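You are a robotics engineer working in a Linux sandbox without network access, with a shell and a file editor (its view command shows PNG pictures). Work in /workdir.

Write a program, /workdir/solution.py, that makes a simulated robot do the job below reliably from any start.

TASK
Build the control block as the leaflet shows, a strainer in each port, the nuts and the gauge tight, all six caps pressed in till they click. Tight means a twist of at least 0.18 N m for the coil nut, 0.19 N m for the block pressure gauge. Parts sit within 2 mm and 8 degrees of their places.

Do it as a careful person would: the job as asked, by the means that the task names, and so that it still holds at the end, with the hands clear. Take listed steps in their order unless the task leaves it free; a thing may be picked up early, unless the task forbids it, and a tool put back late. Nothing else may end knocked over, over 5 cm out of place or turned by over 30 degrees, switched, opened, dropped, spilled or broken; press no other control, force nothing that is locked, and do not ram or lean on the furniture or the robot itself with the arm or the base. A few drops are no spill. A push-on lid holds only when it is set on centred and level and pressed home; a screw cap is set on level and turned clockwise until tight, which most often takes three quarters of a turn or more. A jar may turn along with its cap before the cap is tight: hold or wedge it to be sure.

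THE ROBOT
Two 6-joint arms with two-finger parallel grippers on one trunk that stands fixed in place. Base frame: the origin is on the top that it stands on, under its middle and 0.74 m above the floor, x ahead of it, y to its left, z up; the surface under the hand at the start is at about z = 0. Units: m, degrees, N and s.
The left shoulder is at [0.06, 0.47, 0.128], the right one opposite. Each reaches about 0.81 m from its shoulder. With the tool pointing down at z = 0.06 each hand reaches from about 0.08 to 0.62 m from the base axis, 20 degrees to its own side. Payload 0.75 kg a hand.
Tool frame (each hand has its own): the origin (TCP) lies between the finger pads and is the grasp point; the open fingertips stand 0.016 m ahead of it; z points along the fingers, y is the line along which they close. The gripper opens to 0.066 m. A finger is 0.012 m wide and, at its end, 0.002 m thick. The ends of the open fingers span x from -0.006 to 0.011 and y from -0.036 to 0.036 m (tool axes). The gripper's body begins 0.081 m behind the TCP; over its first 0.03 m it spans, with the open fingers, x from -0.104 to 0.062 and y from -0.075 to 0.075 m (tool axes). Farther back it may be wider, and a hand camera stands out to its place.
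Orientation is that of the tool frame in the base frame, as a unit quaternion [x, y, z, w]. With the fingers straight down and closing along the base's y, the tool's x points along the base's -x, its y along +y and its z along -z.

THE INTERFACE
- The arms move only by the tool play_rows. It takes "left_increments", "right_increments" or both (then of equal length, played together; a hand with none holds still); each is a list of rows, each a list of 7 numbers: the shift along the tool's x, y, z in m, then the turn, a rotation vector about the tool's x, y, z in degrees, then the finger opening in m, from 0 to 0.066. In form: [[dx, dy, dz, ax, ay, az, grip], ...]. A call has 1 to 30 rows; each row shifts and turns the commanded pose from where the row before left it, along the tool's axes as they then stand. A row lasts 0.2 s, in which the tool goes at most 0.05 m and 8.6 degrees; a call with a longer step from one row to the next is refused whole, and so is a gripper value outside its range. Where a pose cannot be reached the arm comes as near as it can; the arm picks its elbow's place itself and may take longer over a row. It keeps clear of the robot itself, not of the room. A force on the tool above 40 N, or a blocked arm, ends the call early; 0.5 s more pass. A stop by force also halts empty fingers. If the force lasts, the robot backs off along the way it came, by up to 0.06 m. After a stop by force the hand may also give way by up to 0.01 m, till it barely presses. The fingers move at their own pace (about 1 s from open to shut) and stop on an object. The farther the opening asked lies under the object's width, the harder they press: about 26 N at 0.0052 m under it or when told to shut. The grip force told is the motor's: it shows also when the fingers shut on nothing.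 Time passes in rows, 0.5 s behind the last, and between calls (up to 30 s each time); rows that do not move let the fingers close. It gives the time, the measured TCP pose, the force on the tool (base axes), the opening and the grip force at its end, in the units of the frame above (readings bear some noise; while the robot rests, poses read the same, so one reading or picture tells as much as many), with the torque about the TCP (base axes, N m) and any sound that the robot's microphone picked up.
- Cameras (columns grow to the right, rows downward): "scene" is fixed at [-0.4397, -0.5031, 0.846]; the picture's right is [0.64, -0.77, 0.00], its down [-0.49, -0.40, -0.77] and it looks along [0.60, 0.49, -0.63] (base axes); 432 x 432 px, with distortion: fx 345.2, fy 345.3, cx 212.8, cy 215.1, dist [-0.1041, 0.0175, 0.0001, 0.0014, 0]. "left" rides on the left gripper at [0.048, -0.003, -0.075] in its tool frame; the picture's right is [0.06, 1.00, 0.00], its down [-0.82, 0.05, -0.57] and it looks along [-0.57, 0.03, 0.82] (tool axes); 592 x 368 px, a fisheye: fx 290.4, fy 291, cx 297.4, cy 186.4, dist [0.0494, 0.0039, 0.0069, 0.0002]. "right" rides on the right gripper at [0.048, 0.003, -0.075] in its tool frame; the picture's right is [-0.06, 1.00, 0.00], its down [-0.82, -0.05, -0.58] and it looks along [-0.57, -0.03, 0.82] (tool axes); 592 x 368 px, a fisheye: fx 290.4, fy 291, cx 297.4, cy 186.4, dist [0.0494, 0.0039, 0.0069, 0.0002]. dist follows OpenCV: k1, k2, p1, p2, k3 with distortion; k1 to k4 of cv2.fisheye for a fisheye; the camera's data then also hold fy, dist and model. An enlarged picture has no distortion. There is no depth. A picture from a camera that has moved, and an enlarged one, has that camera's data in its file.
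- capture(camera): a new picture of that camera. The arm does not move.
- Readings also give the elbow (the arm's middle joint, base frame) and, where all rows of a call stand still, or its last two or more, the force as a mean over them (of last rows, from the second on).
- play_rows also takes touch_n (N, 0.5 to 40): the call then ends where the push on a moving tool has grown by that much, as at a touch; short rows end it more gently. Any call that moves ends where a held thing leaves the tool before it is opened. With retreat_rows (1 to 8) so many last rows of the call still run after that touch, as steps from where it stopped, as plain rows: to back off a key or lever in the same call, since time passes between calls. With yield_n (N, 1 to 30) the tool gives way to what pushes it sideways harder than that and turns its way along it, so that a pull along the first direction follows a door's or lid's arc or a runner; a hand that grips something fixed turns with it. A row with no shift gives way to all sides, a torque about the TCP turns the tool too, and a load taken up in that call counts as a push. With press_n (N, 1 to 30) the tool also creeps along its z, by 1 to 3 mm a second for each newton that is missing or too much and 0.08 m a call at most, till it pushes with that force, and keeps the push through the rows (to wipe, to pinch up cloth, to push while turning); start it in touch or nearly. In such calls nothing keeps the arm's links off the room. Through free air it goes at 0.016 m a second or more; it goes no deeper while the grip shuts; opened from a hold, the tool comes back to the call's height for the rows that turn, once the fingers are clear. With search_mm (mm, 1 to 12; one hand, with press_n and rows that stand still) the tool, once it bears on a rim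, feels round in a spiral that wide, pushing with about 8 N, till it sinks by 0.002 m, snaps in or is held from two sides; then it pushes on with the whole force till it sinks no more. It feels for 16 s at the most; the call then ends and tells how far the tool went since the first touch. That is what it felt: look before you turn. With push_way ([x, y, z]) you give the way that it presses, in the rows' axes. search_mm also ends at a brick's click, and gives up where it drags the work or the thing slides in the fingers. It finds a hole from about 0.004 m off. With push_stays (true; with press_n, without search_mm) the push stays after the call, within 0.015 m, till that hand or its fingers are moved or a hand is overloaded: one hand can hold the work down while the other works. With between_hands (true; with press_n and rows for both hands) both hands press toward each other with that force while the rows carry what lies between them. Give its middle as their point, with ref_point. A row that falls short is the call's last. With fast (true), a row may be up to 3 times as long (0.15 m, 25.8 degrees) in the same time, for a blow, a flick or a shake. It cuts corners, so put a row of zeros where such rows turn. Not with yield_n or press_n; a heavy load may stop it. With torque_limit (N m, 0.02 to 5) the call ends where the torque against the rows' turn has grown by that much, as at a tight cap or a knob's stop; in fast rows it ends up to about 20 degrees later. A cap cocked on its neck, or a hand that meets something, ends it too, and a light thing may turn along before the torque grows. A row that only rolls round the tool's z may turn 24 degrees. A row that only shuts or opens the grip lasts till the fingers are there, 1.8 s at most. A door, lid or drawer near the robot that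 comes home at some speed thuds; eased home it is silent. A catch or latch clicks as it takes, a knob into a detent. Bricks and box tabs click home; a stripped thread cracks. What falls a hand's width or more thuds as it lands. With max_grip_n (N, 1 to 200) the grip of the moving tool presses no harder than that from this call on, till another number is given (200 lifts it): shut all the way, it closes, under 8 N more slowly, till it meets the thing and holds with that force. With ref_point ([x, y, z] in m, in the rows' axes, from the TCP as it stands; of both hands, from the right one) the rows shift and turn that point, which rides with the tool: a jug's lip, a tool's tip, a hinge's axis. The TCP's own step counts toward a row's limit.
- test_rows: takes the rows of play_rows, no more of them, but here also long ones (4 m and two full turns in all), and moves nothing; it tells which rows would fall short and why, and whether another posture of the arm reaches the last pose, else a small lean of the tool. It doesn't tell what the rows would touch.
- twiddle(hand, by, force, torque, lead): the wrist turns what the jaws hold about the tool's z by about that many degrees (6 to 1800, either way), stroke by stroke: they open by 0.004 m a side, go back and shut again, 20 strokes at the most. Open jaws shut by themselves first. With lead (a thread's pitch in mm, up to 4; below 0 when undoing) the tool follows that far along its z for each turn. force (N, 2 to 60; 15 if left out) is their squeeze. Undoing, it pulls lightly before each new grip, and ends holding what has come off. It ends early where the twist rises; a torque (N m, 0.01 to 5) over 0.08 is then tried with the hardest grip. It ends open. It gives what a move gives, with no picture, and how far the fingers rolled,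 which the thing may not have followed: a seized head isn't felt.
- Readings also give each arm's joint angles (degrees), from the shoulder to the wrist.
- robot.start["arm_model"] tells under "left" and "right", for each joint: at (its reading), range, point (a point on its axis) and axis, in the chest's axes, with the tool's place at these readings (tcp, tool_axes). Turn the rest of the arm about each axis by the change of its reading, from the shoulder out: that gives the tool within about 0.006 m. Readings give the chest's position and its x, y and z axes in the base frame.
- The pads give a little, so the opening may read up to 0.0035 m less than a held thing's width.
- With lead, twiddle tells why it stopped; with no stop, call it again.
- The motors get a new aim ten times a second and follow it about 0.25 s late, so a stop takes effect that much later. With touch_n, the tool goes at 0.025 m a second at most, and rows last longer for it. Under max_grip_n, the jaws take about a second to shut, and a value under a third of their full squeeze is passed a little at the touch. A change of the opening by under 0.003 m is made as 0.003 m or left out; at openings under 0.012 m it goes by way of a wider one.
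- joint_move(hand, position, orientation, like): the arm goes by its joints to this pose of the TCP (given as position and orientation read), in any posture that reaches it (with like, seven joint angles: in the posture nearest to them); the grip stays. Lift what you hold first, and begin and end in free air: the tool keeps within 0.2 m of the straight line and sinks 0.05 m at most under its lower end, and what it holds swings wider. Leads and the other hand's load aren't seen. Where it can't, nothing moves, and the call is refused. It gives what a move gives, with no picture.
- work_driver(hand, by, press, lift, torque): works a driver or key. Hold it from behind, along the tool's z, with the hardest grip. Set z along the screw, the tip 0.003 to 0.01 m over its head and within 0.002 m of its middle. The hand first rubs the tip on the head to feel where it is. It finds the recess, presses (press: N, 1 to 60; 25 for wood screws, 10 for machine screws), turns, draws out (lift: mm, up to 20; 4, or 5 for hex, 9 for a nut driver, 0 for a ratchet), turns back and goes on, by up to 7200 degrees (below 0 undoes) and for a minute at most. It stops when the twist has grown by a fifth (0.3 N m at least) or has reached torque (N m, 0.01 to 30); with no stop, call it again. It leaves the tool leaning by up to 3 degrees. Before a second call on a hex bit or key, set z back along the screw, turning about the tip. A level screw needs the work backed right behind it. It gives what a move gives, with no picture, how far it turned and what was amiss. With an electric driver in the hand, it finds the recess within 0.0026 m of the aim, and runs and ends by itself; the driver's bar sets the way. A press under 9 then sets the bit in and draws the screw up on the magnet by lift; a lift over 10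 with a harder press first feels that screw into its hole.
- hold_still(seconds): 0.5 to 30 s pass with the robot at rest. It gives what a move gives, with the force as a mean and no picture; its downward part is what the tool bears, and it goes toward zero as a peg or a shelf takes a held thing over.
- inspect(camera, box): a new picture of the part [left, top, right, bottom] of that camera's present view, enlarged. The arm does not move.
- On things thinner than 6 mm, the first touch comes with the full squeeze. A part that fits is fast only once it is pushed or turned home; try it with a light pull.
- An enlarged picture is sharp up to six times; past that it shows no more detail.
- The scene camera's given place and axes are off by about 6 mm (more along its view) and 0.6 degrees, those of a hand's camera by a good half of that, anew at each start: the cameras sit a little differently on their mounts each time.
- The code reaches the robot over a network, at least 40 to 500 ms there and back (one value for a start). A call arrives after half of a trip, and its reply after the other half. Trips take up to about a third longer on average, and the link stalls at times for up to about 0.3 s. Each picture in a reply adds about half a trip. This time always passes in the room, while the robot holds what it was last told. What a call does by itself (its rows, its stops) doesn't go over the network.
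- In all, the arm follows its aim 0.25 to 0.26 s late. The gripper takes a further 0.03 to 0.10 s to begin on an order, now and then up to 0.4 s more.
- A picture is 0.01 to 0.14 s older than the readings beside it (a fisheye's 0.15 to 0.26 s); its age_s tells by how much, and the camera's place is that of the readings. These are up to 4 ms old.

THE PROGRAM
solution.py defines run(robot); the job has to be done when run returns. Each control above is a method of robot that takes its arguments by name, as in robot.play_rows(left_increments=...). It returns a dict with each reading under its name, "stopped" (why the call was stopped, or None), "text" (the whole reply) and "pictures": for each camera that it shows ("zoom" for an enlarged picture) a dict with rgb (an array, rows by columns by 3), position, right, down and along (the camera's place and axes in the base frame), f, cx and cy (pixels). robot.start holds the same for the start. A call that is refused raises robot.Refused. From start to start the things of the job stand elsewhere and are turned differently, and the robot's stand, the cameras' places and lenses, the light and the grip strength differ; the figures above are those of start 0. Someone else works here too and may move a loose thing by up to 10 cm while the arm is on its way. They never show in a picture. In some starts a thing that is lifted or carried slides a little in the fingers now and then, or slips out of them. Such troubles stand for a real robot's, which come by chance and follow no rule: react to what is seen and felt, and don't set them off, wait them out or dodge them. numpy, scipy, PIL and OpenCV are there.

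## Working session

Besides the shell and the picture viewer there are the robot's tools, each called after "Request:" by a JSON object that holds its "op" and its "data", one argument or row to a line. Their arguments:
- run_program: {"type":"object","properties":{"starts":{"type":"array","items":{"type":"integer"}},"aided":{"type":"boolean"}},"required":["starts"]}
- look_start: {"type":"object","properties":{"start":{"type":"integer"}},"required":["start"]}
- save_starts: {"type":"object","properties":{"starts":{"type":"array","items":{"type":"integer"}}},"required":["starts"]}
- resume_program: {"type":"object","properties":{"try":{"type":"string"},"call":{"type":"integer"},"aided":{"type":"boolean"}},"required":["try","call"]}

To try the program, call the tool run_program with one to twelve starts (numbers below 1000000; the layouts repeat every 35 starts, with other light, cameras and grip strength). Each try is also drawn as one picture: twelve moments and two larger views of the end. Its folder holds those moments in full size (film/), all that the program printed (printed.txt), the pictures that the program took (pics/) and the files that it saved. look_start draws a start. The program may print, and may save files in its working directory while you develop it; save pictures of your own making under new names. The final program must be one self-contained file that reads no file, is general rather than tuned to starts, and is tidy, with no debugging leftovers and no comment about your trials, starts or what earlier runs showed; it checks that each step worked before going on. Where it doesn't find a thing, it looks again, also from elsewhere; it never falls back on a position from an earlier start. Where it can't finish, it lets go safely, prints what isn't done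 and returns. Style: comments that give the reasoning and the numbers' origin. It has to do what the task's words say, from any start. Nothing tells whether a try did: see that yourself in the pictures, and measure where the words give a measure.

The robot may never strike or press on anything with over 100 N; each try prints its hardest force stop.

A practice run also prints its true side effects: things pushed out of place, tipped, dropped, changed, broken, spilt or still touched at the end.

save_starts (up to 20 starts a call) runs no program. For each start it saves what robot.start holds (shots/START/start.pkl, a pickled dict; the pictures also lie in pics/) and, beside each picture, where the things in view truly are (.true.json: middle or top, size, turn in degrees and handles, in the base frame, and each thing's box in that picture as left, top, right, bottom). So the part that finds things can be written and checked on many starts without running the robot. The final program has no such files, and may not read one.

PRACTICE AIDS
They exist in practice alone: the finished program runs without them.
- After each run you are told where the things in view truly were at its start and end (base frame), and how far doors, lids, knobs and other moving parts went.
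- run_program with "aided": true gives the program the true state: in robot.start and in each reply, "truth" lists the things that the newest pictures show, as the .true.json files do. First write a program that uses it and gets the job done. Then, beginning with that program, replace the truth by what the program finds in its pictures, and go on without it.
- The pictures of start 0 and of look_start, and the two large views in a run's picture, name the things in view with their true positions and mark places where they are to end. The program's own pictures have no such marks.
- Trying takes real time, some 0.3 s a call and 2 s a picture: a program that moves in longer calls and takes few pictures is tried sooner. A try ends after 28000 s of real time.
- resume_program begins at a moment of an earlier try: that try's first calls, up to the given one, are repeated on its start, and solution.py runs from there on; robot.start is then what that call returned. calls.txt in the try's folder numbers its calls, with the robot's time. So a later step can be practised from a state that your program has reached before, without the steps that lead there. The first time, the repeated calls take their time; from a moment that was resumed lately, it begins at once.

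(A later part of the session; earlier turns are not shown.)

```bash
cd /workdir && cat dev/src/25_parts.py dev/src/30_arm.py
```

```text
# ---------------------------------------------------------------- the parts
# Sizes (mm) were measured in close hand-camera pictures. A part's frame has its origin in the
# middle of its foot and z along its axis, the way up in which it is fitted.

RAY_STEPS = np.r_[0.5, 1, 1.7, 2.5, np.arange(3.5, 14, 1.5), np.arange(15, 66, 3)] * MM


class Shape:
    """What all parts have in common.

    `tint` weighs red, green and blue so as to set the part off from the blue table and the grey
    block, `turns` are the ways it can rest (upright first), `lumps` its convex pieces and
    `holds` the (closing axis, width, pad point) by which the fingers can take it.
    """

    def __init__(self, name, colour, tint, turns, lumps, holds, polarity=1):
        self.name, self.colour, self.tint, self.polarity = name, colour, np.array(tint), polarity
        self.lumps, self.holds, self.corners = lumps, holds, np.concatenate(lumps)
        self.low, self.high = self.corners.min(0), self.corners.max(0)
        self.middle, self.span = (self.low + self.high) / 2, norm(self.high - self.low) / 2
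        self.rests = [pose(-EZ * (self.corners @ R[2]).min() - R @ self.middle * (1, 1, 0), R) for R in turns]

    def outline(self, eye):
        """The edges seen from `eye`; those against the background use the part's tint."""
        X, along, outward, tint, sign = self.edges(eye).arrays()
        ray = unit(eye - X)
        sunk = np.where(self.inside(X), 4 * MM, 0)[:, None, None]  # the gauge's hub lies under its rim
        seen = ~self.inside(X[:, None] + (RAY_STEPS[:, None] + sunk) * ray[:, None]).any(1)
        X, along, outward, tint, sign, ray = (a[seen] for a in (X, along, outward, tint, sign, ray))
        aside = unit(np.cross(ray, along))
        aside *= np.sign((aside * outward).sum(1))[:, None] * 0.25 * MM
        rim = ~self.inside((X + aside)[:, None] - RAY_STEPS[:, None] * ray[:, None]).any(1) & (sign == 0)
        return X, along, outward, np.where(rim[:, None], self.tint, tint), np.where(rim, self.polarity, sign)

    def spins(self, rest):
        """Whether the part looks the same however it is turned about the vertical."""
        return self.round and abs(self.rests[rest][2, 2]) > 0.99

    def fit(self, view, placing, spread, reaches):
        return Fit(view, self.outline, placing, spread, reaches, slack=1.5)


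class Turned(Shape):
    """A round part: its (radius, height) profile, further (radius, height, polarity) circles,
    the height at which it is held and the tilts (degrees) at which it can lie."""
    round = True

    def __init__(self, name, colour, tint, profile, circles, held_at, tilts, polarity=1):
        self.profile = np.array(profile) * MM
        self.circles = [(r * MM, z * MM, sign) for r, z, sign in circles]
        self.radius, self.height = self.profile.max(0)
        r, z = self.profile.T
        self.levels = z + np.arange(len(z)) * 1e-7
        ring = np.array([rz(a)[:, 0] for a in np.arange(24) * 15 * DEG])
        pieces = np.split(self.profile, np.flatnonzero(np.diff(z) == 0) + 1)
        lumps = [np.concatenate([ring * radius + EZ * level for radius, level in piece]) for piece in pieces]
        hold = EY, 2 * np.interp(held_at * MM, self.levels, r), EZ * held_at * MM
        super().__init__(name, colour, tint, [ry(tilt * DEG) for tilt in (0, *tilts)], lumps, [hold], polarity)

    def inside(self, X):
        radius = np.interp(X[..., 2], self.levels, self.profile[:, 0])
        return (norm(X[..., :2], axis=-1) < radius - 1e-4) & (X[..., 2] > 5e-5) & (X[..., 2] < self.height - 5e-5)

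    def edges(self, eye):
        edges = Outline()
        chain = np.r_[[(0, 0)], self.profile, [(0, self.height)]]
        steps = unit(np.diff(chain, axis=0))
        for (r, z), before, after in zip(self.profile, steps, steps[1:]):
            if before[0] * after[1] > before[1] * after[0]:  # hollow corners show no clear edge
                edges.circle((0, 0, z), r, int(20 + 1.5 * r / MM), slope=heading((before + after)[::-1] * [1, -1]))
        for (r0, z0), (r1, z1) in zip(self.profile, self.profile[1:]):
            if r0 == r1 and z1 - z0 > 3 * MM:
                edges.flanks(eye, EZ * z0, r0, z1 - z0, int((z1 - z0) / (1.5 * MM)))
        for r, z, sign in self.circles:
            edges.circle((0, 0, z), r, int(10 + 2.5 * r / MM), BRIGHT, sign)
        return edges


class Coil(Shape):
    """The coil: a body round the bore and a terminal block on its -x side."""
    round = False
    # middle x, half length, half width, corner radius, bottom, top
    BLOCKS = np.array([(0, 20, 18, 4.5, 0, 44), (-31, 12, 11.5, 2.5, 0, 28)]) * MM
    SOCKET = np.array([-31.5, 0, 28]) * MM
    BEVEL = 0.6 * MM

    def __init__(self):
        lumps = [np.array([(x + a * (length - c), b * (width - d), z) for a in (-1, 1) for b in (-1, 1)
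                           for c, d in ((0, r / 2), (r / 2, 0)) for z in (z0, z1)])
                 for x, length, width, r, z0, z1 in self.BLOCKS]
        turns = [ry(a * DEG) for a in (0, 90, -90, 180)] + [rx(a * DEG) for a in (90, -90)]
        holds = [(EY, 0.036, EZ * 0.030), (EZ, 0.044, EZ * 0.022)]
        super().__init__("coil", "black", -BRIGHT, turns, lumps, holds)

    def inside(self, X):
        found = False
        for x, length, width, r, z0, z1 in self.BLOCKS:
            d = norm(np.maximum(np.abs(X[..., :2] - (x, 0)) - (length - r, width - r), 0), axis=-1) - r
            e = np.abs(X[..., 2] - (z0 + z1) / 2) - (z1 - z0) / 2
            found = found | ((d < -1e-4) & (e < -1e-4) & (d + e < -self.BEVEL - 1e-4))
        return found

    def edges(self, eye):
        edges = Outline()
        for x, length, width, r, z0, z1 in self.BLOCKS:
            for out, along, half, span in ((EX, EY, length, width), (EY, EX, width, length)):
                for side, (z, up), (a, b) in itertools.product((-1, 1), ((z0, -1), (z1, 1)), ((1, 0), (0, 1))):
                    middle = EX * x + side * out * (half - a * self.BEVEL) + EZ * (z - up * b * self.BEVEL)
                    edges.line(middle - along * (span - r), middle + along * (span - r),
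                               side * out * (1 + b) + EZ * up * (1 + a), int(span / (2 * MM)))
            for a, b in itertools.product((-1, 1), (-1, 1)):
                edges.flanks(eye, np.array([x + a * (length - r), b * (width - r), z0 + MM]), r, z1 - z0 - 2 * MM, 10)
        for z in (0, 0.044):
            edges.circle((0, 0, z), 0.0069, 30, BRIGHT, -1)
        edges.circle(self.SOCKET, 0.0073, 30, BRIGHT, 1)
        return edges


STRAINER = Turned("strainer", "metal", WARM, [(6.3, 0), (6.9, 0.6), (6.9, 21.4), (6.3, 22)],
                  [(4.9, 22, 0), (4.9, 0, 0)], 18, [90])
PORT_CAP = Turned("port cap", "red", (1, -1, 0),
                  [(5.8, 0), (7, 1.2), (7, 8), (13, 8), (13, 10.5), (10, 10.5), (10, 23), (9, 24)],
                  [], 17, [48.6, 103.5, 180])
GAUGE = Turned("gauge", "metal", (1, 0, -0.5),
               [(5.3, 0), (6.1, 0.8), (6.1, 17.2), (8, 17.2), (8, 27), (23.4, 27), (24.3, 27.9), (24.3, 47.4),
                (24.3, 50), (23.8, 50.5)], [(22.2, 50.5, 0), (1.8, 48.8, -1)], 41, [56, 90, 180], polarity=0)
SPACER = Turned("spacer", "green", (-0.7, 1.4, -0.7), [(13.6, 0), (14, 0.4), (14, 8.6), (13.6, 9)],
                [(7.7, 9, 0), (7.7, 0, 0)], 6, [90])
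COIL = Coil()
NUT = Turned("nut", "metal", WARM, [(12.6, 0), (13.2, 0.6), (13.2, 13.4), (12.6, 14)],
             [(6.8, 14, 0), (6.8, 0, 0)], 7, [90])
TERMINAL_CAP = Turned("terminal cap", "yellow", (0.4, 0.4, -0.8),
                      [(5.8, 0), (7, 1.2), (7, 8), (9.5, 8), (9.5, 22.6), (8.1, 24)], [], 17, [90, 180])
SHAPES = [STRAINER, PORT_CAP, GAUGE, SPACER, COIL, NUT, TERMINAL_CAP]
# ---------------------------------------------------------------- one arm

OPEN = 0.066
WIDE_VIEW = (126, 0, 466, 340)  # the part of a hand camera's picture that the gripper's body leaves free


class Arm:
    """Moves one arm to true poses. `q`, `reading` and `aim` are in the robot's own, uncorrected terms."""

    # Friction makes each joint stop short of its aim, so the aim has to lie this far beyond it on
    # the way down and on the way up. These are measured values to start from; learn() keeps them up.
    LAG = np.array([[-0.3, -1.6, -0.7, -0.1, -0.15, -0.3], [0.3, -0.2, 0.0, 0.1, 0.15, 0.3]]) * DEG
    FINE = np.array([0.05, 0.1, 0.1, 0.1, 0.15, 0.4]) * DEG  # a joint that moves less has no clear way

    def __init__(self, robot, hand):
        self.robot, self.hand, self.lag = robot, hand, self.LAG.copy()
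        self.offsets, self.base, self.mount, self.mount_doubt = np.zeros(6), np.eye(4), np.eye(4), 5 * MM
        self.load = None  # the part in the fingers, with its pose in the tool frame
        self.sounds = []
        self.read(robot.start)
        self.aim, self.grip = self.reading, OPEN
        picture = robot.start["pictures"][hand]
        self.lens = inv(self.reading) @ camera_pose(picture)
        self.focal, self.centre = picture["f"], np.array([picture["cx"], picture["cy"]])
        self.frame = np.array(picture["rgb"].shape[1::-1])

    def read(self, reply):
        def get(name):
            return reply[f"{self.hand}_{name}"]
        self.reading = pose(get("position"), Rotation.from_quat(get("orientation")).as_matrix())
        self.q, self.angles, self.width = inverse(self.hand, self.reading), get("joint angles"), get("gripper_width")
        self.twist = -np.array(get("wrist_torque")) @ self.reading[:3, 2]  # against a clockwise turn
        self.sounds += [line for line in reply.get("text", "").splitlines() if "heard" in line]

    def tool_at(self, q):
        return self.base @ forward(self.hand, q + self.offsets)

    @property
    def tool(self):
        return self.tool_at(self.q)

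    def joints_for(self, T):
        return inverse(self.hand, inv(self.base) @ T) - self.offsets

    def allows(self, q):
        return ((q > JOINT_LOW) & (q < JOINT_HIGH)).all(-1) & (q[..., 2] + self.offsets[2] > JOINT_LOW[2])

    def look(self, point=None, radius=0.06):
        """A wide view, or one that is enlarged to show `radius` around a point."""
        box = WIDE_VIEW
        if point is not None:
            Y = apply(inv(self.tool @ self.mount @ self.lens), point)
            half = np.clip(self.focal * radius / norm(Y), 60, 170)
            middle = self.centre + self.focal * angle_between(Y, EZ) * unit(Y[:2])  # a fisheye maps angles
            middle = np.clip(middle, half, self.frame - half)
            box = np.r_[middle - half, middle + half]
        reply = self.robot.inspect(camera=self.hand, box=[int(edge) for edge in box])
        self.read(reply)
        return View(reply["pictures"]["zoom"], self)

    def send(self, rows, **options):
        """Plays rows; returns why the robot stopped early, if it did."""
        reply = self.robot.play_rows(**{f"{self.hand}_increments": rows}, **options)
        self.read(reply)
        return reply["stopped"]

    def play(self, aims):
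        for first in range(0, len(aims), 30):
            rows = []
            for aim in aims[first:first + 30]:
                step = offset(self.aim, aim)
                rows.append([*map(float, step[:3]), *map(float, step[3:] / DEG), self.grip])
                self.aim = aim
            stopped = self.send(rows)
            if stopped:
                self.sync()
                raise Setback(stopped)

    def set_grip(self, width):
        self.grip = float(np.clip(width, 0, OPEN))
        self.play([self.aim])

    def sync(self):
        """Makes the robot's commanded pose known again, after a stop or a call that steers by feel."""
        self.aim = forward(self.hand, self.lagged(self.q, 0))
        try:
            self.read(self.robot.joint_move(hand=self.hand, position=self.aim[:3, 3].tolist(), like=self.angles,
                                            orientation=Rotation.from_matrix(self.aim[:3, :3]).as_quat().tolist()))
        except self.robot.Refused:
            self.aim = self.reading  # such calls leave it at the measured pose

    def lagged(self, target, way):
        """The joint aim that brings the joints to `target` when they come from the side `way`."""
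        return target + self.lag.mean(0) + (self.lag[1] - self.lag[0]) / 2 * way

    def learn(self, way, target):
        short = np.clip(target - self.q, -0.6 * DEG, 0.6 * DEG)
        self.lag += 0.8 * short * np.array([way < 0, way > 0])
        self.lag = np.clip(self.lag, self.LAG - 1.5 * DEG, self.LAG + 1.5 * DEG)
        crossed = np.maximum(self.lag[0] - self.lag[1], 0) / 2
        self.lag += [-crossed, crossed]

    def steps(self, waypoints, stride=0.035):
        """Aims along straight joint-space legs, each within a row's limits, easing in and out."""
        path = np.array([inverse(self.hand, self.aim), *waypoints])
        path[:, 2] = np.maximum(path[:, 2], UPPER_ARM_BEND + 4 * DEG)
        fine = np.concatenate([np.linspace(a, b, 12)[:-1] for a, b in zip(path, path[1:])] + [path[-1:]])
        tools = forward(self.hand, fine)
        cost = [offset(a, b) for a, b in zip(tools, tools[1:])]
        cost = np.r_[0, np.cumsum([max(norm(c[:3]) / stride, norm(c[3:]) / (7 * DEG)) + 1e-9 for c in cost])]
        marks = np.linspace(0, cost[-1], int(np.ceil(cost[-1])) + 1)
        if len(marks) > 2:
            marks = np.sort(np.r_[marks, marks[1] / 3, marks[-1] - marks[1] / 3])
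        aims = list(forward(self.hand, np.transpose([np.interp(marks[1:], cost, column) for column in fine.T])))
        return aims + aims[-1:]

    def follow(self, waypoints):
        path = [self.q, *waypoints]
        self.play(self.steps([self.lagged(b, np.clip((b - a) / DEG, -1, 1)) for a, b in zip(path, path[1:])]))

    def glide(self, T, step=0.012, free=True):
        """Moves the tool along a straight line to T; if it ends in free air, the lag is learnt from it."""
        start, target = self.tool, self.joints_for(T)
        count = int(np.ceil(norm(T[:3, 3] - start[:3, 3]) / step + 1e-9))
        way = np.clip((target - self.q) / self.FINE, -1, 1)
        line = [self.joints_for(start @ nudge(offset(start, T) * k / count)) for k in range(1, count + 1)]
        self.play(self.steps([self.lagged(q, way) for q in line], step * 1.01))
        if free:
            self.learn(np.where(np.abs(way) == 1, way, 0), target)

    def rise(self, height):
        """Lifts the tool straight up, as far towards `height` as the arm reaches."""
        heights = np.linspace(height, 0, 10)
        self.glide(moved(self.tool, EZ * heights[self.allows(self.joints_for(
            moved(self.tool, EZ * heights[:, None]))).argmax()]))

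    def settle(self, T, tolerance, rise, point=(0, 0, 0), tries=8):
        """Corrects by the readings until the tool's `point` is where the pose T would put it.

        The wrist joints jump by some 0.4 degrees when they break loose, so they only serve the
        orientation, and as few as possible of the three smoother joints make up the position.
        Returns what is still missing.
        """
        for _ in range(tries):
            now = self.tool
            miss, askew = apply(T, point) - apply(now, point), norm(offset(now, T)[3:]) > 1.2 * DEG
            if norm(miss[:2]) < tolerance and abs(miss[2]) < rise and not askew:
                break
            if askew or norm(miss) > 0.012:
                step = self.joints_for(T) - self.q
            else:
                J = np.array([apply(self.tool_at(self.q + d), point) - apply(now, point)
                              for d in np.eye(6)[:3] * 1e-4]).T / 1e-4
                weight = np.array([1, 1, min(1, tolerance / rise)])
                for joints in ([0], [2], [1], [0, 2], [0, 1], [1, 2], [0, 1, 2]):
                    A, step = J[:, joints] * weight[:, None], np.zeros(6)
                    step[joints] = np.linalg.solve(A.T @ A + 1e-4 * np.eye(len(joints)), A.T @ (miss * weight))
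                    if norm((miss - J @ step[:3]) * weight) < 0.5 * tolerance:
                        break
            way, target = np.sign(step), self.q + step
            self.play(self.steps([np.where(way == 0, inverse(self.hand, self.aim), self.lagged(target, way))]))
            self.learn(way, target)
        return apply(T, point) - apply(self.tool, point)

    def press(self, force, seconds=0.4, **options):
        """Lets the robot push down by feel, along the true vertical."""
        here, lower = (forward(self.hand, self.joints_for(moved(self.tool, -EZ * depth))) for depth in (0, 0.01))
        way = unit(lower[:3, 3] - here[:3, 3]) @ self.aim[:3, :3]
        stopped = self.send([[0, 0, 0, 0, 0, 0, self.grip]] * round(seconds / 0.2),
                            press_n=force, push_way=way.tolist(), **options)
        self.sync()
        return stopped

    def roll(self, by, step=22 * DEG, **options):
        """Turns the last joint alone, clockwise as seen from behind; returns why it stopped early."""
        count = int(np.ceil(abs(by) / step))
        stopped = self.send([[0, 0, 0, 0, 0, float(by / count / DEG), self.grip]] * count, **options)
        self.aim = self.aim @ pose(R=rz(by))
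        if stopped:
            self.sync()
        return stopped
```

```bash
cd /workdir && cat dev/src/40_room.py dev/src/50_detect.py
```

```text
# ---------------------------------------------------------------- keeping clear of things

class Solid:
    """A box, or a cylinder about its own z if it is round."""

    def __init__(self, T, low, high, round=False):
        low, high = np.array(low, float), np.array(high, float)
        self.half, self.round = (high - low) / 2, round
        self.middle = apply(T, (low + high) / 2)
        self.axes = T[:3, :3]
        ring = ([rz(a)[:2, 0] * 1.04 for a in np.arange(12) * 30 * DEG] if round
                else itertools.product((-1, 1), (-1, 1)))
        self.corners = self.middle + (np.array([(x, y, z) for x, y in ring for z in (-1, 1)]) * self.half) @ self.axes.T
        self.low, self.high = self.corners.min(0), self.corners.max(0)
        self.corners[:, 2] = np.maximum(self.corners[:, 2], 0)  # what lies under the table hides nothing

    def distance(self, X):
        Y = np.abs((X - self.middle) @ self.axes)
        if self.round:
            d = [np.hypot(Y[..., 0], Y[..., 1]) - self.half[0], Y[..., 2] - self.half[2]]
        else:
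            d = [Y[..., k] - self.half[k] for k in range(3)]
        return np.sqrt(sum(np.maximum(e, 0) ** 2 for e in d)) + np.minimum(np.maximum.reduce(d), 0)


def post(T, foot, radius, height):
    return Solid(T, np.array(foot) - (radius, radius, 0), np.array(foot) + (radius, radius, height), round=True)


def block_solids(T):
    solids = [Solid(T, (-0.055, -0.135, 0), (0.055, 0.135, BLOCK_TOP)),
              Solid(T, (-0.065, -0.160, 0), (0.065, 0.160, 0.012)),
              Solid(T, (0.046, -0.060, 0), (0.052, 0.126, 0.080))]
    solids += [post(T, (x, y, 0), 0.0075, 0.020) for x in (-0.054, 0.054) for y in (-0.149, 0.149)]
    solids += [post(T, stem, radius, height) for stem in STEMS for radius, height in ((0.0065, 0.071), (0.014, 0.007))]
    return solids


LEAFLET_FOOT, RACK_SIZE = (0.19, 0.42), (0.06, 0.19)


def leaflet_solids(T):
    """The leaflet's board leans back by 30 degrees from the front edge of its foot; props stand behind it."""
    board = T @ pose((-LEAFLET_FOOT[0] / 2, 0, 0.002), ry(30 * DEG))
    return [Solid(board, (-0.002, -0.212, 0), (0.16, 0.212, 0.335))]


def rack_solids(T):
    return [Solid(T, (-0.031, -0.096, 0), (0.031, 0.096, 0.021))]


def robot_solids():
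    """The camera pole and the two arm bases, 5 mm stouter than they are, as no picture has placed them."""
    here = np.eye(4)
    return [post(here, (0, 0, 0), 0.036, 1.0), post(here, (0, 0, 0), 0.055, 0.085)] + [
        post(here, (*shoulder(hand)[:2], 0), radius, height)
        for hand in SIDE for radius, height in ((0.113, 0.02), (0.075, 0.16))]


def finger_balls(width):
    """Balls (x, y, z, radius) in the tool frame that cover the fingers."""
    balls = []
    for z in (0.0145, 0.011, 0.006, 0.0, -0.007, -0.015, -0.024, -0.034, -0.046, -0.060, -0.074):
        half = np.interp(z, (-0.075, -0.045, 0.016), (0.022, 0.027, 0.0055))
        inner, outer = np.interp(z, (-0.055, 0.016), (0.007, 0)), np.interp(z, (-0.04, 0.016), (0.026, 0.003))
        radius = (outer - inner) / 2
        for x in np.linspace(radius - half, half - radius, 3):
            balls += [(x, side * (width / 2 + inner + radius), z, radius * 1.1) for side in (-1, 1)]
    return np.array(balls)


# The fingers' rail, the bracket on the -x side, the camera on the +x side and the wrist.
BODY_BALLS = np.array(
    [(x, y, -0.093, 0.018) for x in (-0.012, 0.012) for y in np.linspace(-0.066, 0.066, 7)]
    + [(x, y, z, 0.02) for x, z in ((-0.098, -0.110), (-0.075, -0.112), (-0.100, -0.130), (-0.05, -0.125))
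       for y in (-0.01, 0.01)]
    + [(0.05, 0, -0.08, 0.019), (0.045, 0, -0.105, 0.02)] + [(0, 0, z, 0.045) for z in (-0.13, -0.165, -0.2)])


def clearance(arm, q, balls, solids):
    """For each row of joint angles, the least gap (up to 4 cm) of the forearm and the tool's balls to the solids."""
    elbow, wrist, tool = links(arm.hand, q + arm.offsets)
    X = np.concatenate([balls[:, :3] @ tool[:, :3, :3].swapaxes(1, 2) + tool[:, None, :3, 3],
                        np.linspace(wrist, elbow, 7, axis=1)], 1)
    X, radius = apply(arm.base, X), np.r_[balls[:, 3], [0.04] * 7]
    low, high = (X - radius[:, None]).min(1) - 0.04, (X + radius[:, None]).max(1) + 0.04
    gap = np.full(len(q), 0.04)
    for solid in solids:
        near = ((low < solid.high) & (high > solid.low)).all(1)
        if near.any():
            gap[near] = np.minimum(gap[near], (solid.distance(X[near]) - radius).min(1))
    return gap


def level_slab(top):
    return Solid(np.eye(4), (-2, -2, -1), (2, 2, top))


def within_reach(arm, T):
    """T, with the fingers leaned away from the shoulder as little as makes it reachable."""
    across = unit(np.cross(T[:3, 3] - shoulder(arm.hand), EZ))
    for lean in np.arange(0, 60, 3) * DEG:
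        leaned = pose(T[:3, 3], turn(across * lean) @ T[:3, :3])
        q = arm.joints_for(leaned)
        if q[2] > JOINT_LOW[2] + 8 * DEG and q[4] < JOINT_HIGH[4] - 2 * DEG:
            return leaned
    return T


LEVERS = np.array([0.6, 0.6, 0.45, 0.2, 0.25, 0.12])  # metres that a radian of each joint moves the hand at most


def plan_route(arm, goal, solids, balls):
    """Joint waypoints from here to the pose `goal`: the shortest free way through a set of way stations.

    The arm trails its aim by up to about 15 mm, so the margin is 18 mm once the ends are left.
    """
    ends = np.array([arm.q, arm.joints_for(goal)])
    if not arm.allows(ends[1]):
        raise Setback("a pose is out of reach")
    snug = clearance(arm, ends, balls, solids) - 2 * MM

    def free(q):
        away = np.abs(q[:, None] - ends) @ LEVERS
        margin = np.minimum((snug + 0.1 * np.maximum(away - 0.03, 0)).min(1), 0.018)
        return clearance(arm, q, balls, solids) >= margin

    def passable(a, b):
        return free(np.linspace(a, b, 2 + int(np.abs(b - a) @ LEVERS / 0.012))).all()

    if passable(*ends):
        return [ends[1]]
    stations = [arm.joints_for(within_reach(arm, moved(T, EZ * height)))
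                for T in (arm.tool, goal) for height in (0.025, 0.05, 0.08, 0.12, 0.17, 0.23)]
    for x, y, z in itertools.product((0.18, 0.27, 0.38), (0.12, 0.25, 0.4), (0.11, 0.19, 0.28)):
        q = arm.joints_for(within_reach(arm, pose((x, -y * SIDE[arm.hand], z), downward(0))))
        stations += [np.r_[q[:5], roll] for roll in (*ends[:, 5], 0)]
    stations = np.array(stations)
    stations = np.r_[ends, stations[arm.allows(stations) & free(stations)]]
    length, checked = norm((stations[:, None] - stations) * LEVERS, axis=2) + 0.02, set()
    for _ in range(400):  # legs are checked only when the shortest way wants them
        previous, route = dijkstra(length, indices=0, return_predecessors=True)[1], [1]
        while route[0] > 0:
            route.insert(0, previous[route[0]])
        if route[0] < 0:
            break
        for leg in set(zip(route, route[1:])) - checked:
            checked.add(leg)
            if not passable(*stations[list(leg)]):
                length[leg] = length[leg[::-1]] = np.inf
        if np.isfinite(length[route[:-1], route[1:]]).all():
            return list(stations[route[1:]])
    raise Setback("no free way for the arm")
# ---------------------------------------------------------------- finding things on the table

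TABLE_COLOUR = np.array([124, 158, 189])  # the blue mat's usual shade, for pictures that show little of it


def colour_masks(view, hidden):
    """Sorts the pixels by colour relative to the table's, which takes out exposure and colour cast.

    `warm` and `green` are logarithms of colour ratios. Measured in pictures under many lights:
    table 0, 0; grey 0.43, 0; brass 1.2, 0.15; yellow 1.6, 0.5; red 1.5, -0.55; green 0.15, 0.65.
    """
    rgb = view.rgb.astype(np.float32) + 8  # the offset calms the noise in dark pixels
    few = rgb[::4, ::4][hidden[::4, ::4] == 0]
    few = few[(few[:, 2] > 1.2 * few[:, 0]) & (few[:, 2] > few[:, 1]) & (few[:, 1] > 70)]
    r, light, b = np.log(rgb / np.float32(np.median(few, 0) if len(few) > 300 else TABLE_COLOUR)).transpose(2, 0, 1)
    warm, green = r - b, light - (r + b) / 2
    masks = {"green": (green > 0.22) & (warm < 0.6),
             "red": (green < -0.2) & (warm > 0.6),
             "yellow": (warm > 0.6) & (green > np.maximum(0.15, 0.3 * (warm - 0.43))),
             "black": (warm < 0.7) & (green < 0.22) & ((light < -1.2) | (light < -0.5) & (warm > 0.27))}
    coloured = np.any(list(masks.values()), 0)
    masks["brass"] = (warm > 0.65) & ~coloured
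    masks["metal"] = (warm > 0.24) & ~coloured | masks["yellow"]  # overexposed brass looks yellow
    masks["table"] = (np.abs(warm) < 0.2) & (np.abs(green) < 0.1) & (light > -0.9)
    return {name: (mask & (hidden == 0)).astype(np.uint8) for name, mask in masks.items()}


class Part:
    """A loose part at the pose T, lying in its shape's rest number `rest`; `weight` is how well it was seen."""

    def __init__(self, shape, T, rest=0, weight=0.0):
        self.shape, self.T, self.rest, self.weight = shape, T, rest, weight

    @property
    def middle(self):
        return apply(self.T, self.shape.middle)

    def lumps(self):
        return [apply(self.T, lump) for lump in self.shape.lumps]

    def solids(self):
        return [Solid(self.T, lump.min(0), lump.max(0), self.shape.round) for lump in self.shape.lumps]

    def refit(self, view, spread, reaches):
        """Fits the part's x, y, z and turn to the picture, with the doubts `spread`."""
        seen_from, T, middle = inv(view.camera), self.T, self.middle
        fit = self.shape.fit(view, lambda x: seen_from @ pivoted(middle, pose(x[:3], rz(x[3]))) @ T, spread, reaches)
        self.T = view.camera @ fit.T
        return fit

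    def showing(self, view, hidden):
        """The pixels of the part's silhouette that are not hidden, and their share of the whole."""
        silhouette = view.cover(self.lumps(), view.camera) > 0
        Y = apply(inv(view.camera) @ self.T, self.shape.corners)
        if Y[:, 2].min() < 0.01 or not silhouette.any():
            return silhouette, 0.0
        uv = np.float32(view.pixels(Y))
        framed, whole = (cv2.contourArea(cv2.convexHull(corners)) for corners in (uv.clip(0, view.size - 1), uv))
        pixels = silhouette & (hidden == 0)
        return pixels, framed / whole * pixels.sum() / silhouette.sum()


def guesses_for(view, shape, blob, hidden, level):
    """Slides the silhouette of each way to lie over the blob; returns (overlap, part), the best first."""
    centre = np.argwhere(blob).mean(0)[::-1]
    place, depth = view.on_level(centre, level + shape.middle[2])
    zoom = 16 / (shape.span * view.f / depth)  # the part fills about 32 px of a window of 80
    window = np.c_[np.eye(2) * zoom, 40 - zoom * centre]
    inside, unknown = (cv2.warpAffine(np.float32(mask), window, (80, 80), borderValue=border)
                       for mask, border in ((blob, 0), (hidden, 1)))
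    outside, seen_from, guesses = np.maximum(1 - inside - unknown, 0), inv(view.camera), []
    for rest, lying in enumerate(shape.rests):
        height = level + apply(lying, shape.middle)[2]
        place = view.on_level(centre, height)[0]
        for yaw in np.arange(1 if shape.spins(rest) else 18) * 20 * DEG:
            T = pose((*place[:2], level), rz(yaw)) @ lying
            stamp = np.zeros((56, 56), np.uint8)
            for lump in shape.lumps:
                uv = (view.pixels(apply(seen_from @ T, lump)) - centre) * zoom + 28
                cv2.fillConvexPoly(stamp, cv2.convexHull(np.round(uv * 8).astype(np.int32)), 255, cv2.LINE_8, 3)
            stamp = cv2.blur(stamp, (3, 3)).astype(np.float32) ** 2 / 255 ** 2  # takes off the drawn border
            hit, miss = (cv2.matchTemplate(mask, stamp, cv2.TM_CCORR) for mask in (inside, outside))
            _, best, _, at = cv2.minMaxLoc(hit / (inside.sum() + miss))
            shift = view.on_level(centre + (np.array(at) - 12) / zoom, height)[0] - place
            guesses.append((best, Part(shape, moved(T, shift), rest)))
    return sorted(guesses, key=lambda guess: -guess[0])


def explain_blob(view, shapes, blob, hidden, level):
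    """The part that explains the blob best by silhouette and edges, or None."""
    best, best_score = None, 0.5
    for shape in shapes:
        guesses, tried = guesses_for(view, shape, blob, hidden, level), []
        for share, part in guesses:
            if share < max(0.55, guesses[0][0] - 0.1) or len(tried) == 5:
                break
            if any(norm(rotvec(inv(T) @ part.T)) < 45 * DEG for T in tried):
                continue
            tried.append(part.T)
            distance = norm(part.middle - view.camera[:3, 3])
            reach = max(4, 0.16 * shape.span * view.f / distance)
            fit = part.refit(view, (4 * MM, 4 * MM, 0.01 * MM, 0.2), np.geomspace(reach, 3, 4))
            pixels, showing = part.showing(view, hidden)
            score = (pixels & blob).sum() / (pixels | blob).sum() * (0.5 + 0.5 * fit.score) + 0.03 * (part.rest == 0)
            if score > best_score and fit.share > 0.45:
                # A half-hidden part is easily taken for another one, or for lying another way.
                part.weight = (score * showing) ** 3 / distance
                best, best_score = part if showing > 0.6 else None, score
    return best


def find_parts(view, masks, hidden, level=0.0):
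    """All parts that lie on the given level in the picture."""
    found = []
    for colour in ("red", "yellow", "green", "black", "metal"):
        mask = cv2.morphologyEx(masks[colour], cv2.MORPH_OPEN, np.ones((3, 3), np.uint8))
        mask = cv2.morphologyEx(mask, cv2.MORPH_CLOSE, np.ones((3, 3), np.uint8))
        for contour in cv2.findContours(mask, cv2.RETR_EXTERNAL, cv2.CHAIN_APPROX_SIMPLE)[0]:
            centre, radius = cv2.minEnclosingCircle(contour)
            place, depth = view.on_level(centre, level + 0.01)
            ray = view.camera[:3, 3] - place
            area, radius = cv2.contourArea(contour) * (depth / view.f) ** 2, radius * depth / view.f
            if area < 80 * MM ** 2 or norm(ray) > 0.6 or ray[2] < 0.55 * norm(ray):
                continue
            blob = cv2.drawContours(np.zeros_like(mask), [contour], 0, 1, -1) > 0
            brass = masks["brass"][blob].mean()
            shapes = [shape for shape in SHAPES if shape.colour == colour and area > 0.4 * shape.span ** 2
                      and radius < 1.6 * shape.span and {NUT: brass > 0.25, STRAINER: 0.05 < brass < 0.75}.get(shape, True)]
            part = explain_blob(view, shapes, blob & (hidden == 0), hidden, level)
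            if part:
                found.append(part)
    return found


def find_footprint(sights, frame, size, level):
    """The pose of a pale rectangle of known size with bare table round it, or None.

    `sights` are views with their colour masks. They vote on a map round `frame`, near and steep
    views the most; a vote for the table counts double, as a pale pixel may only hide it.
    """
    step, count, band = 0.0025, 440, 6
    grid = (np.dstack(np.meshgrid(np.arange(count), np.arange(count), [0], indexing="ij"))
            - (count / 2, count / 2, 0)) * step
    votes = np.zeros((2, count, count))
    for view, masks in sights:
        Y = apply(inv(view.camera) @ frame, grid + EZ * level)
        weight = (view.camera[2, 3] / norm(Y, axis=2) ** 2) ** 3 * (Y[..., 2] > 0.02)
        at = view.pixels(np.maximum(Y, (-9, -9, 0.02))).astype(np.float32)
        votes += [share * weight * cv2.remap(masks[name], at, None, cv2.INTER_NEAREST)
                  for name, share in (("metal", 1), ("table", 2))]
    evidence = np.float32((votes[0] - votes[1]) / (votes.sum(0) + 1))
    half, best = np.array(size) / 2 / step, (0.3, None)
    reach = np.arange(-int(norm(half)) - band, int(norm(half)) + band + 1)
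    offsets = np.dstack(np.meshgrid(reach, reach, indexing="ij"))
    for yaw in np.arange(-20, 21) * DEG:
        beyond = (np.abs(offsets @ rz(yaw)[:2, :2]) - half).max(2)
        stamp = np.float32(np.clip(-beyond, -1, 1) * (np.abs(beyond) < band))
        score = cv2.filter2D(evidence, -1, stamp / np.abs(stamp).sum(), borderType=cv2.BORDER_CONSTANT)
        if score.max() > best[0]:
            best = score.max(), frame @ pose(grid[np.unravel_index(score.argmax(), score.shape)], rz(yaw))
    return best[1]
```

```bash
cd /workdir && cat dev/src/60_bench.py dev/h.py dev/o.py dev/build.py dev/t12.py
```

```text
# ---------------------------------------------------------------- the bench: what is where, and getting about

def looking_at(point, yaw, lean, distance):
    """The tool pose that has `point` in the camera's free field, 18 degrees off the fingers' way."""
    R = downward(yaw, lean)
    return pose(point - R @ (0.048 - distance * np.sin(18 * DEG), 0, distance * np.cos(18 * DEG) - 0.075), R)


def stock(shape):
    """How many of these the leaflet calls for."""
    return 1 if shape is GAUGE else 3


class Bench:
    """The two arms and all that is known about the things on the table."""

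    # Looks at the block for the left arm (mirrored for the right): y on the block, yaw, lean, distance.
    # They turn each wrist joint through most of its range, which tells the joints' offsets apart.
    CALIBRATION_LOOKS = ((0.03, -60, 0, 0.27), (0.05, 0, 0, 0.22), (0.06, 80, 0, 0.22), (0.07, 30, 25, 0.22),
                         (0.08, -60, -25, 0.22), (0, -60, 25, 0.25), (0.06, -150, 20, 0.23),
                         (0.06, -200, 0, 0.21), (0.04, -90, 0, 0.19), (0.10, -60, -10, 0.36))

    def __init__(self, robot):
        self.arms = [Arm(robot, hand) for hand in SIDE]
        self.calibration = Calibration(self.arms)
        self.fixtures, self.loose, self.fitted = robot_solids(), [], []
        self.unexplored = [level_slab(0.13)]  # until it has been looked at, all that is low may be taken
        self.out, self.wide, self.tried = set(self.arms), {}, set()

    @property
    def block(self):
        return self.calibration.block

    def solids(self, but=None):
        return self.fixtures + self.unexplored + [
            solid for part in self.loose + self.fitted if part is not but for solid in part.solids()]

    def go(self, arm, T, grip=None):
        """Takes an arm to the pose T, once the other one is out of the way."""
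        for other in self.out - {arm}:
            self.park(other)
        self.out.add(arm)
        self.travel(arm, T, arm.grip if grip is None else grip)

    def park(self, arm):
        self.travel(arm, pose((0.3, -0.47 * SIDE[arm.hand], 0.3), downward(0)), arm.grip)
        self.out.discard(arm)

    def travel(self, arm, T, grip):
        balls = np.r_[finger_balls(max(grip, arm.width)), BODY_BALLS]
        if arm.load:
            box = list(itertools.product(*np.linspace(arm.load.shape.low, arm.load.shape.high, 3).T))
            balls = np.r_[balls, np.c_[apply(arm.load.T, box), np.zeros(len(box))]]
        # With the margin, the slab keeps the hand over any part that someone may have moved meanwhile.
        route = plan_route(arm, T, self.solids() + [level_slab(0.04)], balls)
        arm.grip = grip
        arm.follow(route)

    # ---- learning the arms' errors and the place of the block

    def calibrate(self):
        """Finds the block and views it from many sides with each hand; returns the views."""
        for arm in self.arms:
            arm.sync()
        self.find_block()
        # The leaflet's stand has not been seen yet; it would be beyond the block.
        self.unexplored = [Solid(self.block, (0.16, -0.3, 0), (0.4, 0.3, 0.3))]
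        views = []
        for arm in self.arms:
            k, good = -SIDE[arm.hand], 0
            for n, (y, yaw, lean, distance) in enumerate(self.CALIBRATION_LOOKS * 2):
                again = n >= len(self.CALIBRATION_LOOKS)
                if again and good >= 7:
                    break
                self.fixtures = robot_solids() + block_solids(self.block)
                T = looking_at(apply(self.block, (0, y * k, BLOCK_TOP)), (yaw - 20 * again) * DEG * k,
                               lean * DEG, distance + 0.03 * again)
                try:
                    self.go(arm, within_reach(arm, T))
                except Setback:
                    continue
                view = self.wide[arm] = arm.look()
                fit = search_block(view) or fit_block(view, inv(view.camera) @ self.block, 0.005, 0.02, (14, 10, 6, 3, 2))
                if fit.share > 0.6 and fit.count > 80:
                    self.calibration.add(view, fit)
                    good += 1
                views.append(view)
            if good < 5:
                raise Setback(f"the {arm.hand} hand does not see the block well enough")
            arm.mount_doubt = 1.5 * MM
        self.fixtures = robot_solids() + block_solids(self.block)
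        return views

    def find_block(self):
        """Looks over the ground that both arms reach, then farther afield."""
        for (x, y), arm in itertools.product(((0.32, 0.05), (0.25, 0), (0.32, 0.2), (0.2, 0.2), (0.4, 0.1)), self.arms):
            k = -SIDE[arm.hand]
            try:
                self.go(arm, within_reach(arm, looking_at(np.array([x, y * k, BLOCK_TOP]), -60 * DEG * k, 0, 0.28)))
            except Setback:
                continue
            view = arm.look()
            fit = search_block(view)
            if fit:
                self.calibration.add(view, fit)
                return
        raise Setback("the block is nowhere to be seen")

    # ---- looking over the table

    def hidden(self, view, camera=None):
        """The pixels in which the fingers or known things stand, with a border for what is not exact."""
        lumps = [solid.corners for solid in self.fixtures] + [lump for part in self.fitted for lump in part.lumps()]
        mask = view.hidden | view.cover(lumps, view.camera if camera is None else camera)
        return cv2.dilate(mask, np.ones((5, 5), np.uint8))

    def cells(self, step):
        """Places on the table that an arm can get at."""
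        X = np.array([(x, y, 0) for x in np.arange(-0.03, 0.63, step) for y in np.arange(-0.6, 0.61, step)])
        X = X[np.min([norm(X - shoulder(hand), axis=1) for hand in SIDE], 0) < 0.68]
        return X[np.min([solid.distance(X) for solid in self.fixtures], 0) > 0.008]

    def in_sight(self, view, camera, cells):
        """On which cells a part would be seen whole, and not too much aslant."""
        hidden = np.pad(self.hidden(view, camera)[::4, ::4], 1, constant_values=1)
        hidden = cv2.dilate(hidden, np.ones((7, 7), np.uint8))
        seen = unit(camera[:3, 3] - cells)[:, 2] > np.cos(42 * DEG)
        for z in (0, 0.03):
            Y = np.maximum(apply(inv(camera), cells + EZ * z), (-9, -9, MM))
            at = np.clip(view.pixels(Y) / 4 + 1, 0, len(hidden) - 1).astype(int)
            seen &= hidden[at[:, 1], at[:, 0]] == 0
        return seen

    def scan(self, cells, interest, distance=0.32):
        """Yields wide views, each time the one that shows the most unseen interest for the least travel."""
        options, solids, balls = [], self.solids(), np.r_[finger_balls(OPEN), BODY_BALLS]
        twist = np.random.default_rng(len(self.tried)).uniform(0, 45) * DEG  # a new search looks from new sides
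        for arm, x, y in itertools.product(self.arms, (0.05, 0.18, 0.31, 0.44, 0.55), (0, 0.12, 0.25, 0.38, 0.5)):
            for yaw in np.arange(8) * 45 * DEG + twist:
                T = within_reach(arm, looking_at(np.array([x, -y * SIDE[arm.hand], 0]), yaw, -10 * DEG, distance))
                q, view = arm.joints_for(T), self.wide[arm]
                if arm.allows(q) and clearance(arm, q[None], balls, solids) > 0.025:
                    options.append((arm, T, q, self.in_sight(view, T @ view.in_tool, cells)))
        while options:
            gains = [interest[seen].sum() / (1 + 2 * (arm not in self.out) + np.abs(q - arm.q).max() / 2)
                     for arm, _, q, seen in options]
            arm, T, q, seen = options.pop(int(np.argmax(gains)))
            if interest[seen].sum() < 2:
                return
            self.tried.add(q.tobytes())
            try:
                self.go(arm, T, OPEN)
            except Setback:
                continue
            view = arm.look()
            interest = interest * ~self.in_sight(view, view.camera, cells)
            yield view

    def survey(self, views):
        """Completes the calibration's views to a map of the leaflet, the rack and the parts."""
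        cells = self.cells(0.025)
        unseen = ~np.any([self.in_sight(view, view.camera, cells) for view in views], 0)
        views = views + list(itertools.islice(self.scan(cells, unseen * 1.0), 16))
        for size, level, solids in ((LEAFLET_FOOT, 0, leaflet_solids), (RACK_SIZE, 0.01, rack_solids)):
            T = find_footprint(((view, colour_masks(view, self.hidden(view))) for view in views), self.block, size, level)
            if T is not None:
                self.fixtures += solids(T)
                if size == LEAFLET_FOOT:
                    self.unexplored = []
        for view in views:
            self.update(view)

    def missing(self, shape):
        known = self.loose + self.fitted + [arm.load for arm in self.arms if arm.load]
        return stock(shape) - sum(part.shape is shape for part in known)

    def search(self, shapes, near=None):
        """Looks over the table until none of these shapes is missing, first round the point `near`."""
        cells = self.cells(0.02)
        interest = np.ones(len(cells))
        if near is not None:
            interest += 200 * np.exp(-norm((cells - near)[:, :2], axis=1) / 0.05)
        views = self.scan(cells, interest, 0.28)
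        while any(self.missing(shape) > 0 for shape in shapes) and (view := next(views, None)):
            self.update(view)

    def update(self, view):
        """Takes a view into the map of loose parts."""
        hidden = self.hidden(view)
        masks = colour_masks(view, hidden)
        found = find_parts(view, masks, hidden)
        for part in self.loose[:]:
            pixels, showing = part.showing(view, hidden)
            # From afar, the arm's remaining error may shift a small part's picture by half its size.
            if showing > 0.5 and unit(view.camera[:3, 3] - part.middle)[2] > 0.7:
                if masks["table"][cv2.dilate(np.uint8(pixels), np.ones((7, 7), np.uint8)) > hidden].mean() > 0.9:
                    self.loose.remove(part)
        for part in sorted(found, key=lambda part: part.weight):
            rivals = [other for other in self.loose
                      if norm((other.middle - part.middle)[:2]) < 0.55 * (other.shape.span + part.shape.span)]
            if all(other.weight * 0.8 < part.weight for other in rivals):
                self.loose = [other for other in self.loose if other not in rivals] + [part]
# development hooks: log every look (pictures stay in pics/), truth, checkpoints
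import sys; sys.path.insert(0,'/workdir/dev')
import pickle, time, json, os, glob, traceback
import numpy as np, cv2
np.set_printoptions(precision=2,suppress=True,linewidth=200)
LOOKS=[]; TRUTH={}; STATE=dict(calls=0,time=0,tag='')
class Proxy:
    def __init__(s,robot): s._r=robot; s.start=robot.start; s.Refused=robot.Refused
    def __getattr__(s,name):
        f=getattr(s._r,name)
        def call(**k):
            r=f(**k); STATE['calls']+=1; STATE['time']=r.get('time_s',STATE['time']); STATE['reply']=r
            t=r.get('truth')
            if t and name=='inspect':
                STATE['truth']=t
            return r
        return call
def hook(ns):
    Arm=ns['Arm']; look=Arm.look
    def look2(self,*a,**k):
        v=look(self,*a,**k); pic=STATE['reply']['pictures']['zoom']; v.index=len(LOOKS)
        ok,jpg=cv2.imencode('.jpg',pic['rgb'],[cv2.IMWRITE_JPEG_QUALITY,97,cv2.IMWRITE_JPEG_SAMPLING_FACTOR,cv2.IMWRITE_JPEG_SAMPLING_FACTOR_444])
        rec=dict(pic={k:x for k,x in pic.items() if k!='rgb'},jpg=jpg,hand=self.hand,q=self.q.copy(),reading=self.reading,width=self.width,offsets=self.offsets.copy(),mount=self.mount.copy(),mount_doubt=self.mount_doubt,call=STATE['calls'],time=STATE['time'],tag=STATE['tag'],by=sys._getframe(1).f_code.co_name,truth=STATE.pop('truth',None))
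        LOOKS.append(None)
        with open('looks.pkl','ab') as f: pickle.dump(rec,f)
        return v
    Arm.look=look2
# offline helpers
import sys; sys.path.insert(0,'/workdir/dev')
from lib import *; import lib, pickle, time, json, glob
np.set_printoptions(precision=2,suppress=True,linewidth=200)
class Stub:
    base=np.eye(4); tool_at=Arm.tool_at
def records(run):
    out=[]
    with open(f'/workdir/runs/{run}/looks.pkl','rb') as f:
        while True:
            try: out.append(pickle.load(f))
            except Exception: return out
def view_of(r,cal=None):
    a=Stub(); a.__dict__.update({k:r[k] for k in ('hand','q','reading','width','offsets','mount','mount_doubt','base') if k in r})
    if cal: a.offsets,a.mount,a.base=(*cal['arms'][a.hand],np.eye(4))[:3]; a.mount_doubt=.0015
    pic=dict(r['pic'],rgb=cv2.imdecode(r['jpg'],1)); v=View(pic,a); v.raw=pic['rgb']; v.rec=r; return v
def load(run):
    cal=pickle.load(open(f'/workdir/runs/{run}/cal.pkl','rb')); return cal,[view_of(r,cal) for r in records(run)]
def mosaic(ims,cols=4,size=370,name='/workdir/tmp/a.png',labels=None):
    out=[]
    for i,im in enumerate(ims):
        im=cv2.resize(np.ascontiguousarray(im[...,::-1]).astype(np.uint8),(size,size),interpolation=cv2.INTER_AREA if im.shape[0]>size else cv2.INTER_CUBIC); cv2.putText(im,str(labels[i] if labels else i),(5,18),0,.55,(255,0,255),2); out.append(im)
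    while len(out)%cols: out.append(out[0]*0)
    cv2.imwrite(name,np.vstack([np.hstack(out[i:i+cols]) for i in range(0,len(out),cols)]))
def draw(im,uv,c=(255,0,255),k=1):
    for u in np.atleast_2d(uv):
        if np.abs(u).max()<5000: cv2.circle(im,tuple(int(round(x*16)) for x in ((u+.5)*k-.5)),16,c,-1,cv2.LINE_AA,4)
def rect(v,O,u,w,half,size=400,step=5,grid=True):
    t=(np.arange(size)+.5-size/2)/size*2*half*MM; P=np.array(O)+t[None,:,None]*u-t[:,None,None]*w
    Y=apply(inv(v.camera),P.reshape(-1,3)); Y[:,2]=np.maximum(Y[:,2],1e-3); uv=v.pixels(Y).reshape(size,size,2).astype(np.float32)
    im=cv2.remap(v.raw,uv,None,cv2.INTER_CUBIC); g=im.copy()
    for k in range(-int(half/step),int(half/step)+1):
        p=int(round(size/2+k*step*size/2/half-.5)); c=(255,0,255) if k==0 else (255,255,255) if k%2==0 else (0,0,0)
        cv2.line(g,(p,0),(p,size),c,1); cv2.line(g,(0,p),(size,p),c,1)
    return cv2.addWeighted(im,.7,g,.3,0) if grid else im
def overlay(v,outline,T,pad=1.25,size=400,crop=True):
    X,uv,n,ch,sg=visible_outline(v,outline,T)
    if len(uv)==0 or not crop: c=np.array([296,296.]); h=296
    else: c=(uv.min(0)+uv.max(0))/2; h=(uv.max(0)-uv.min(0)).max()/2*pad
    k=size/2/h; M=np.array([[k,0,size/2-k*c[0]],[0,k,size/2-k*c[1]]]); im=cv2.warpAffine(v.raw,M,(size,size),flags=cv2.INTER_CUBIC)
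    im=(255*(im/255.)**.8).astype(np.uint8)
    for u in uv: draw(im,M@np.r_[u,1])
    return im
NAMES={'coil spacer':SPACER,'valve coil':COIL,'port strainer':STRAINER,'coil nut':NUT,'terminal cap':TERMINAL_CAP,'block port cap':PORT_CAP}
def truth_of(V):
    T={}
    for v in V:
        for t in v.rec['truth'] or []: T[t['name'],tuple(t['centre'])]=t
    return list(T.values())
def _shape(n): return [s for s in SHAPES if s.name==n][0]
import copyreg
for c in (Turned,Coil): copyreg.pickle(c,lambda s:(_shape,(s.name,)))
import glob,sys
src=sorted(glob.glob('/workdir/dev/src/*.py'))
txt='\n\n'.join(open(f).read().rstrip('\n')+'\n' for f in src)
open('/workdir/dev/lib.py','w').write(txt)
if len(sys.argv)>1: open('/workdir/solution.py','w').write(txt)
# offline: recalibrate from recorded views, build the map, save benches for planner tests
from o import *
class FakeRobot:
    def __init__(s,n): s.start=pickle.load(open(f'/workdir/shots/{n}/start.pkl','rb'))
for s in map(int,sys.argv[1:]):
    t0=time.time(); b=Bench(FakeRobot(s)); A={a.hand:a for a in b.arms}; V=[]
    for i,r in enumerate(records(f'017_start{s}')[:35]):
        a=A[r['hand']]; a.q,a.reading,a.width=r['q'],r['reading'],r['width']; a.mount_doubt=.005 if i<19 else .0015
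        pic=dict(r['pic'],rgb=cv2.imdecode(r['jpg'],1)); v=View(pic,a); v.rec=r; v.raw=pic['rgb']; V.append(v); b.wide[a]=v
        if i<19:
            fit=search_block(v) or fit_block(v,inv(v.camera)@b.block,.005,.02,(14,10,6,3,2)); b.calibration.add(v,fit)
    b.fixtures=robot_solids()+block_solids(b.block); t1=time.time()
    b.scan=lambda *a,**k:iter(()); b.survey(V); del b.scan; TT=truth_of(V)
    E=[];wrong=[]
    for t in TT:
        p=min(b.loose,key=lambda p:norm(p.middle-t['centre']))
        if norm(p.middle-t['centre'])>.02 or p.shape is not NAMES[t['name']] or p.rest!=(p.shape is TERMINAL_CAP): wrong.append((t['name'],t['centre'],p.shape.name,p.rest,round(p.weight,2)))
        else: E.append((p.middle-t['centre'])[:2]*1e3)
    E=np.array(E)
    print(s,'%.0f+%.0fs'%(t1-t0,time.time()-t1),'chi %.0f'%(b.calibration.solve()**2).sum(),'missing',[b.missing(x) for x in SHAPES],'mean',E.mean(0),'dev %.1f'%np.abs(E-E.mean(0)).max(),'minw',np.sort([p.weight for p in b.loose])[:3],wrong,[(p.shape.name,p.middle.round(2),round(p.weight,2)) for p in b.loose if b.missing(p.shape)<0 and p.weight==min(q.weight for q in b.loose if q.shape is p.shape)])
    for v in b.wide.values(): v.rec=v.raw=None
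    for a in b.arms: a.robot=None
    pickle.dump(b,open(f'/workdir/tmp/bench{s}.pkl','wb'))
```

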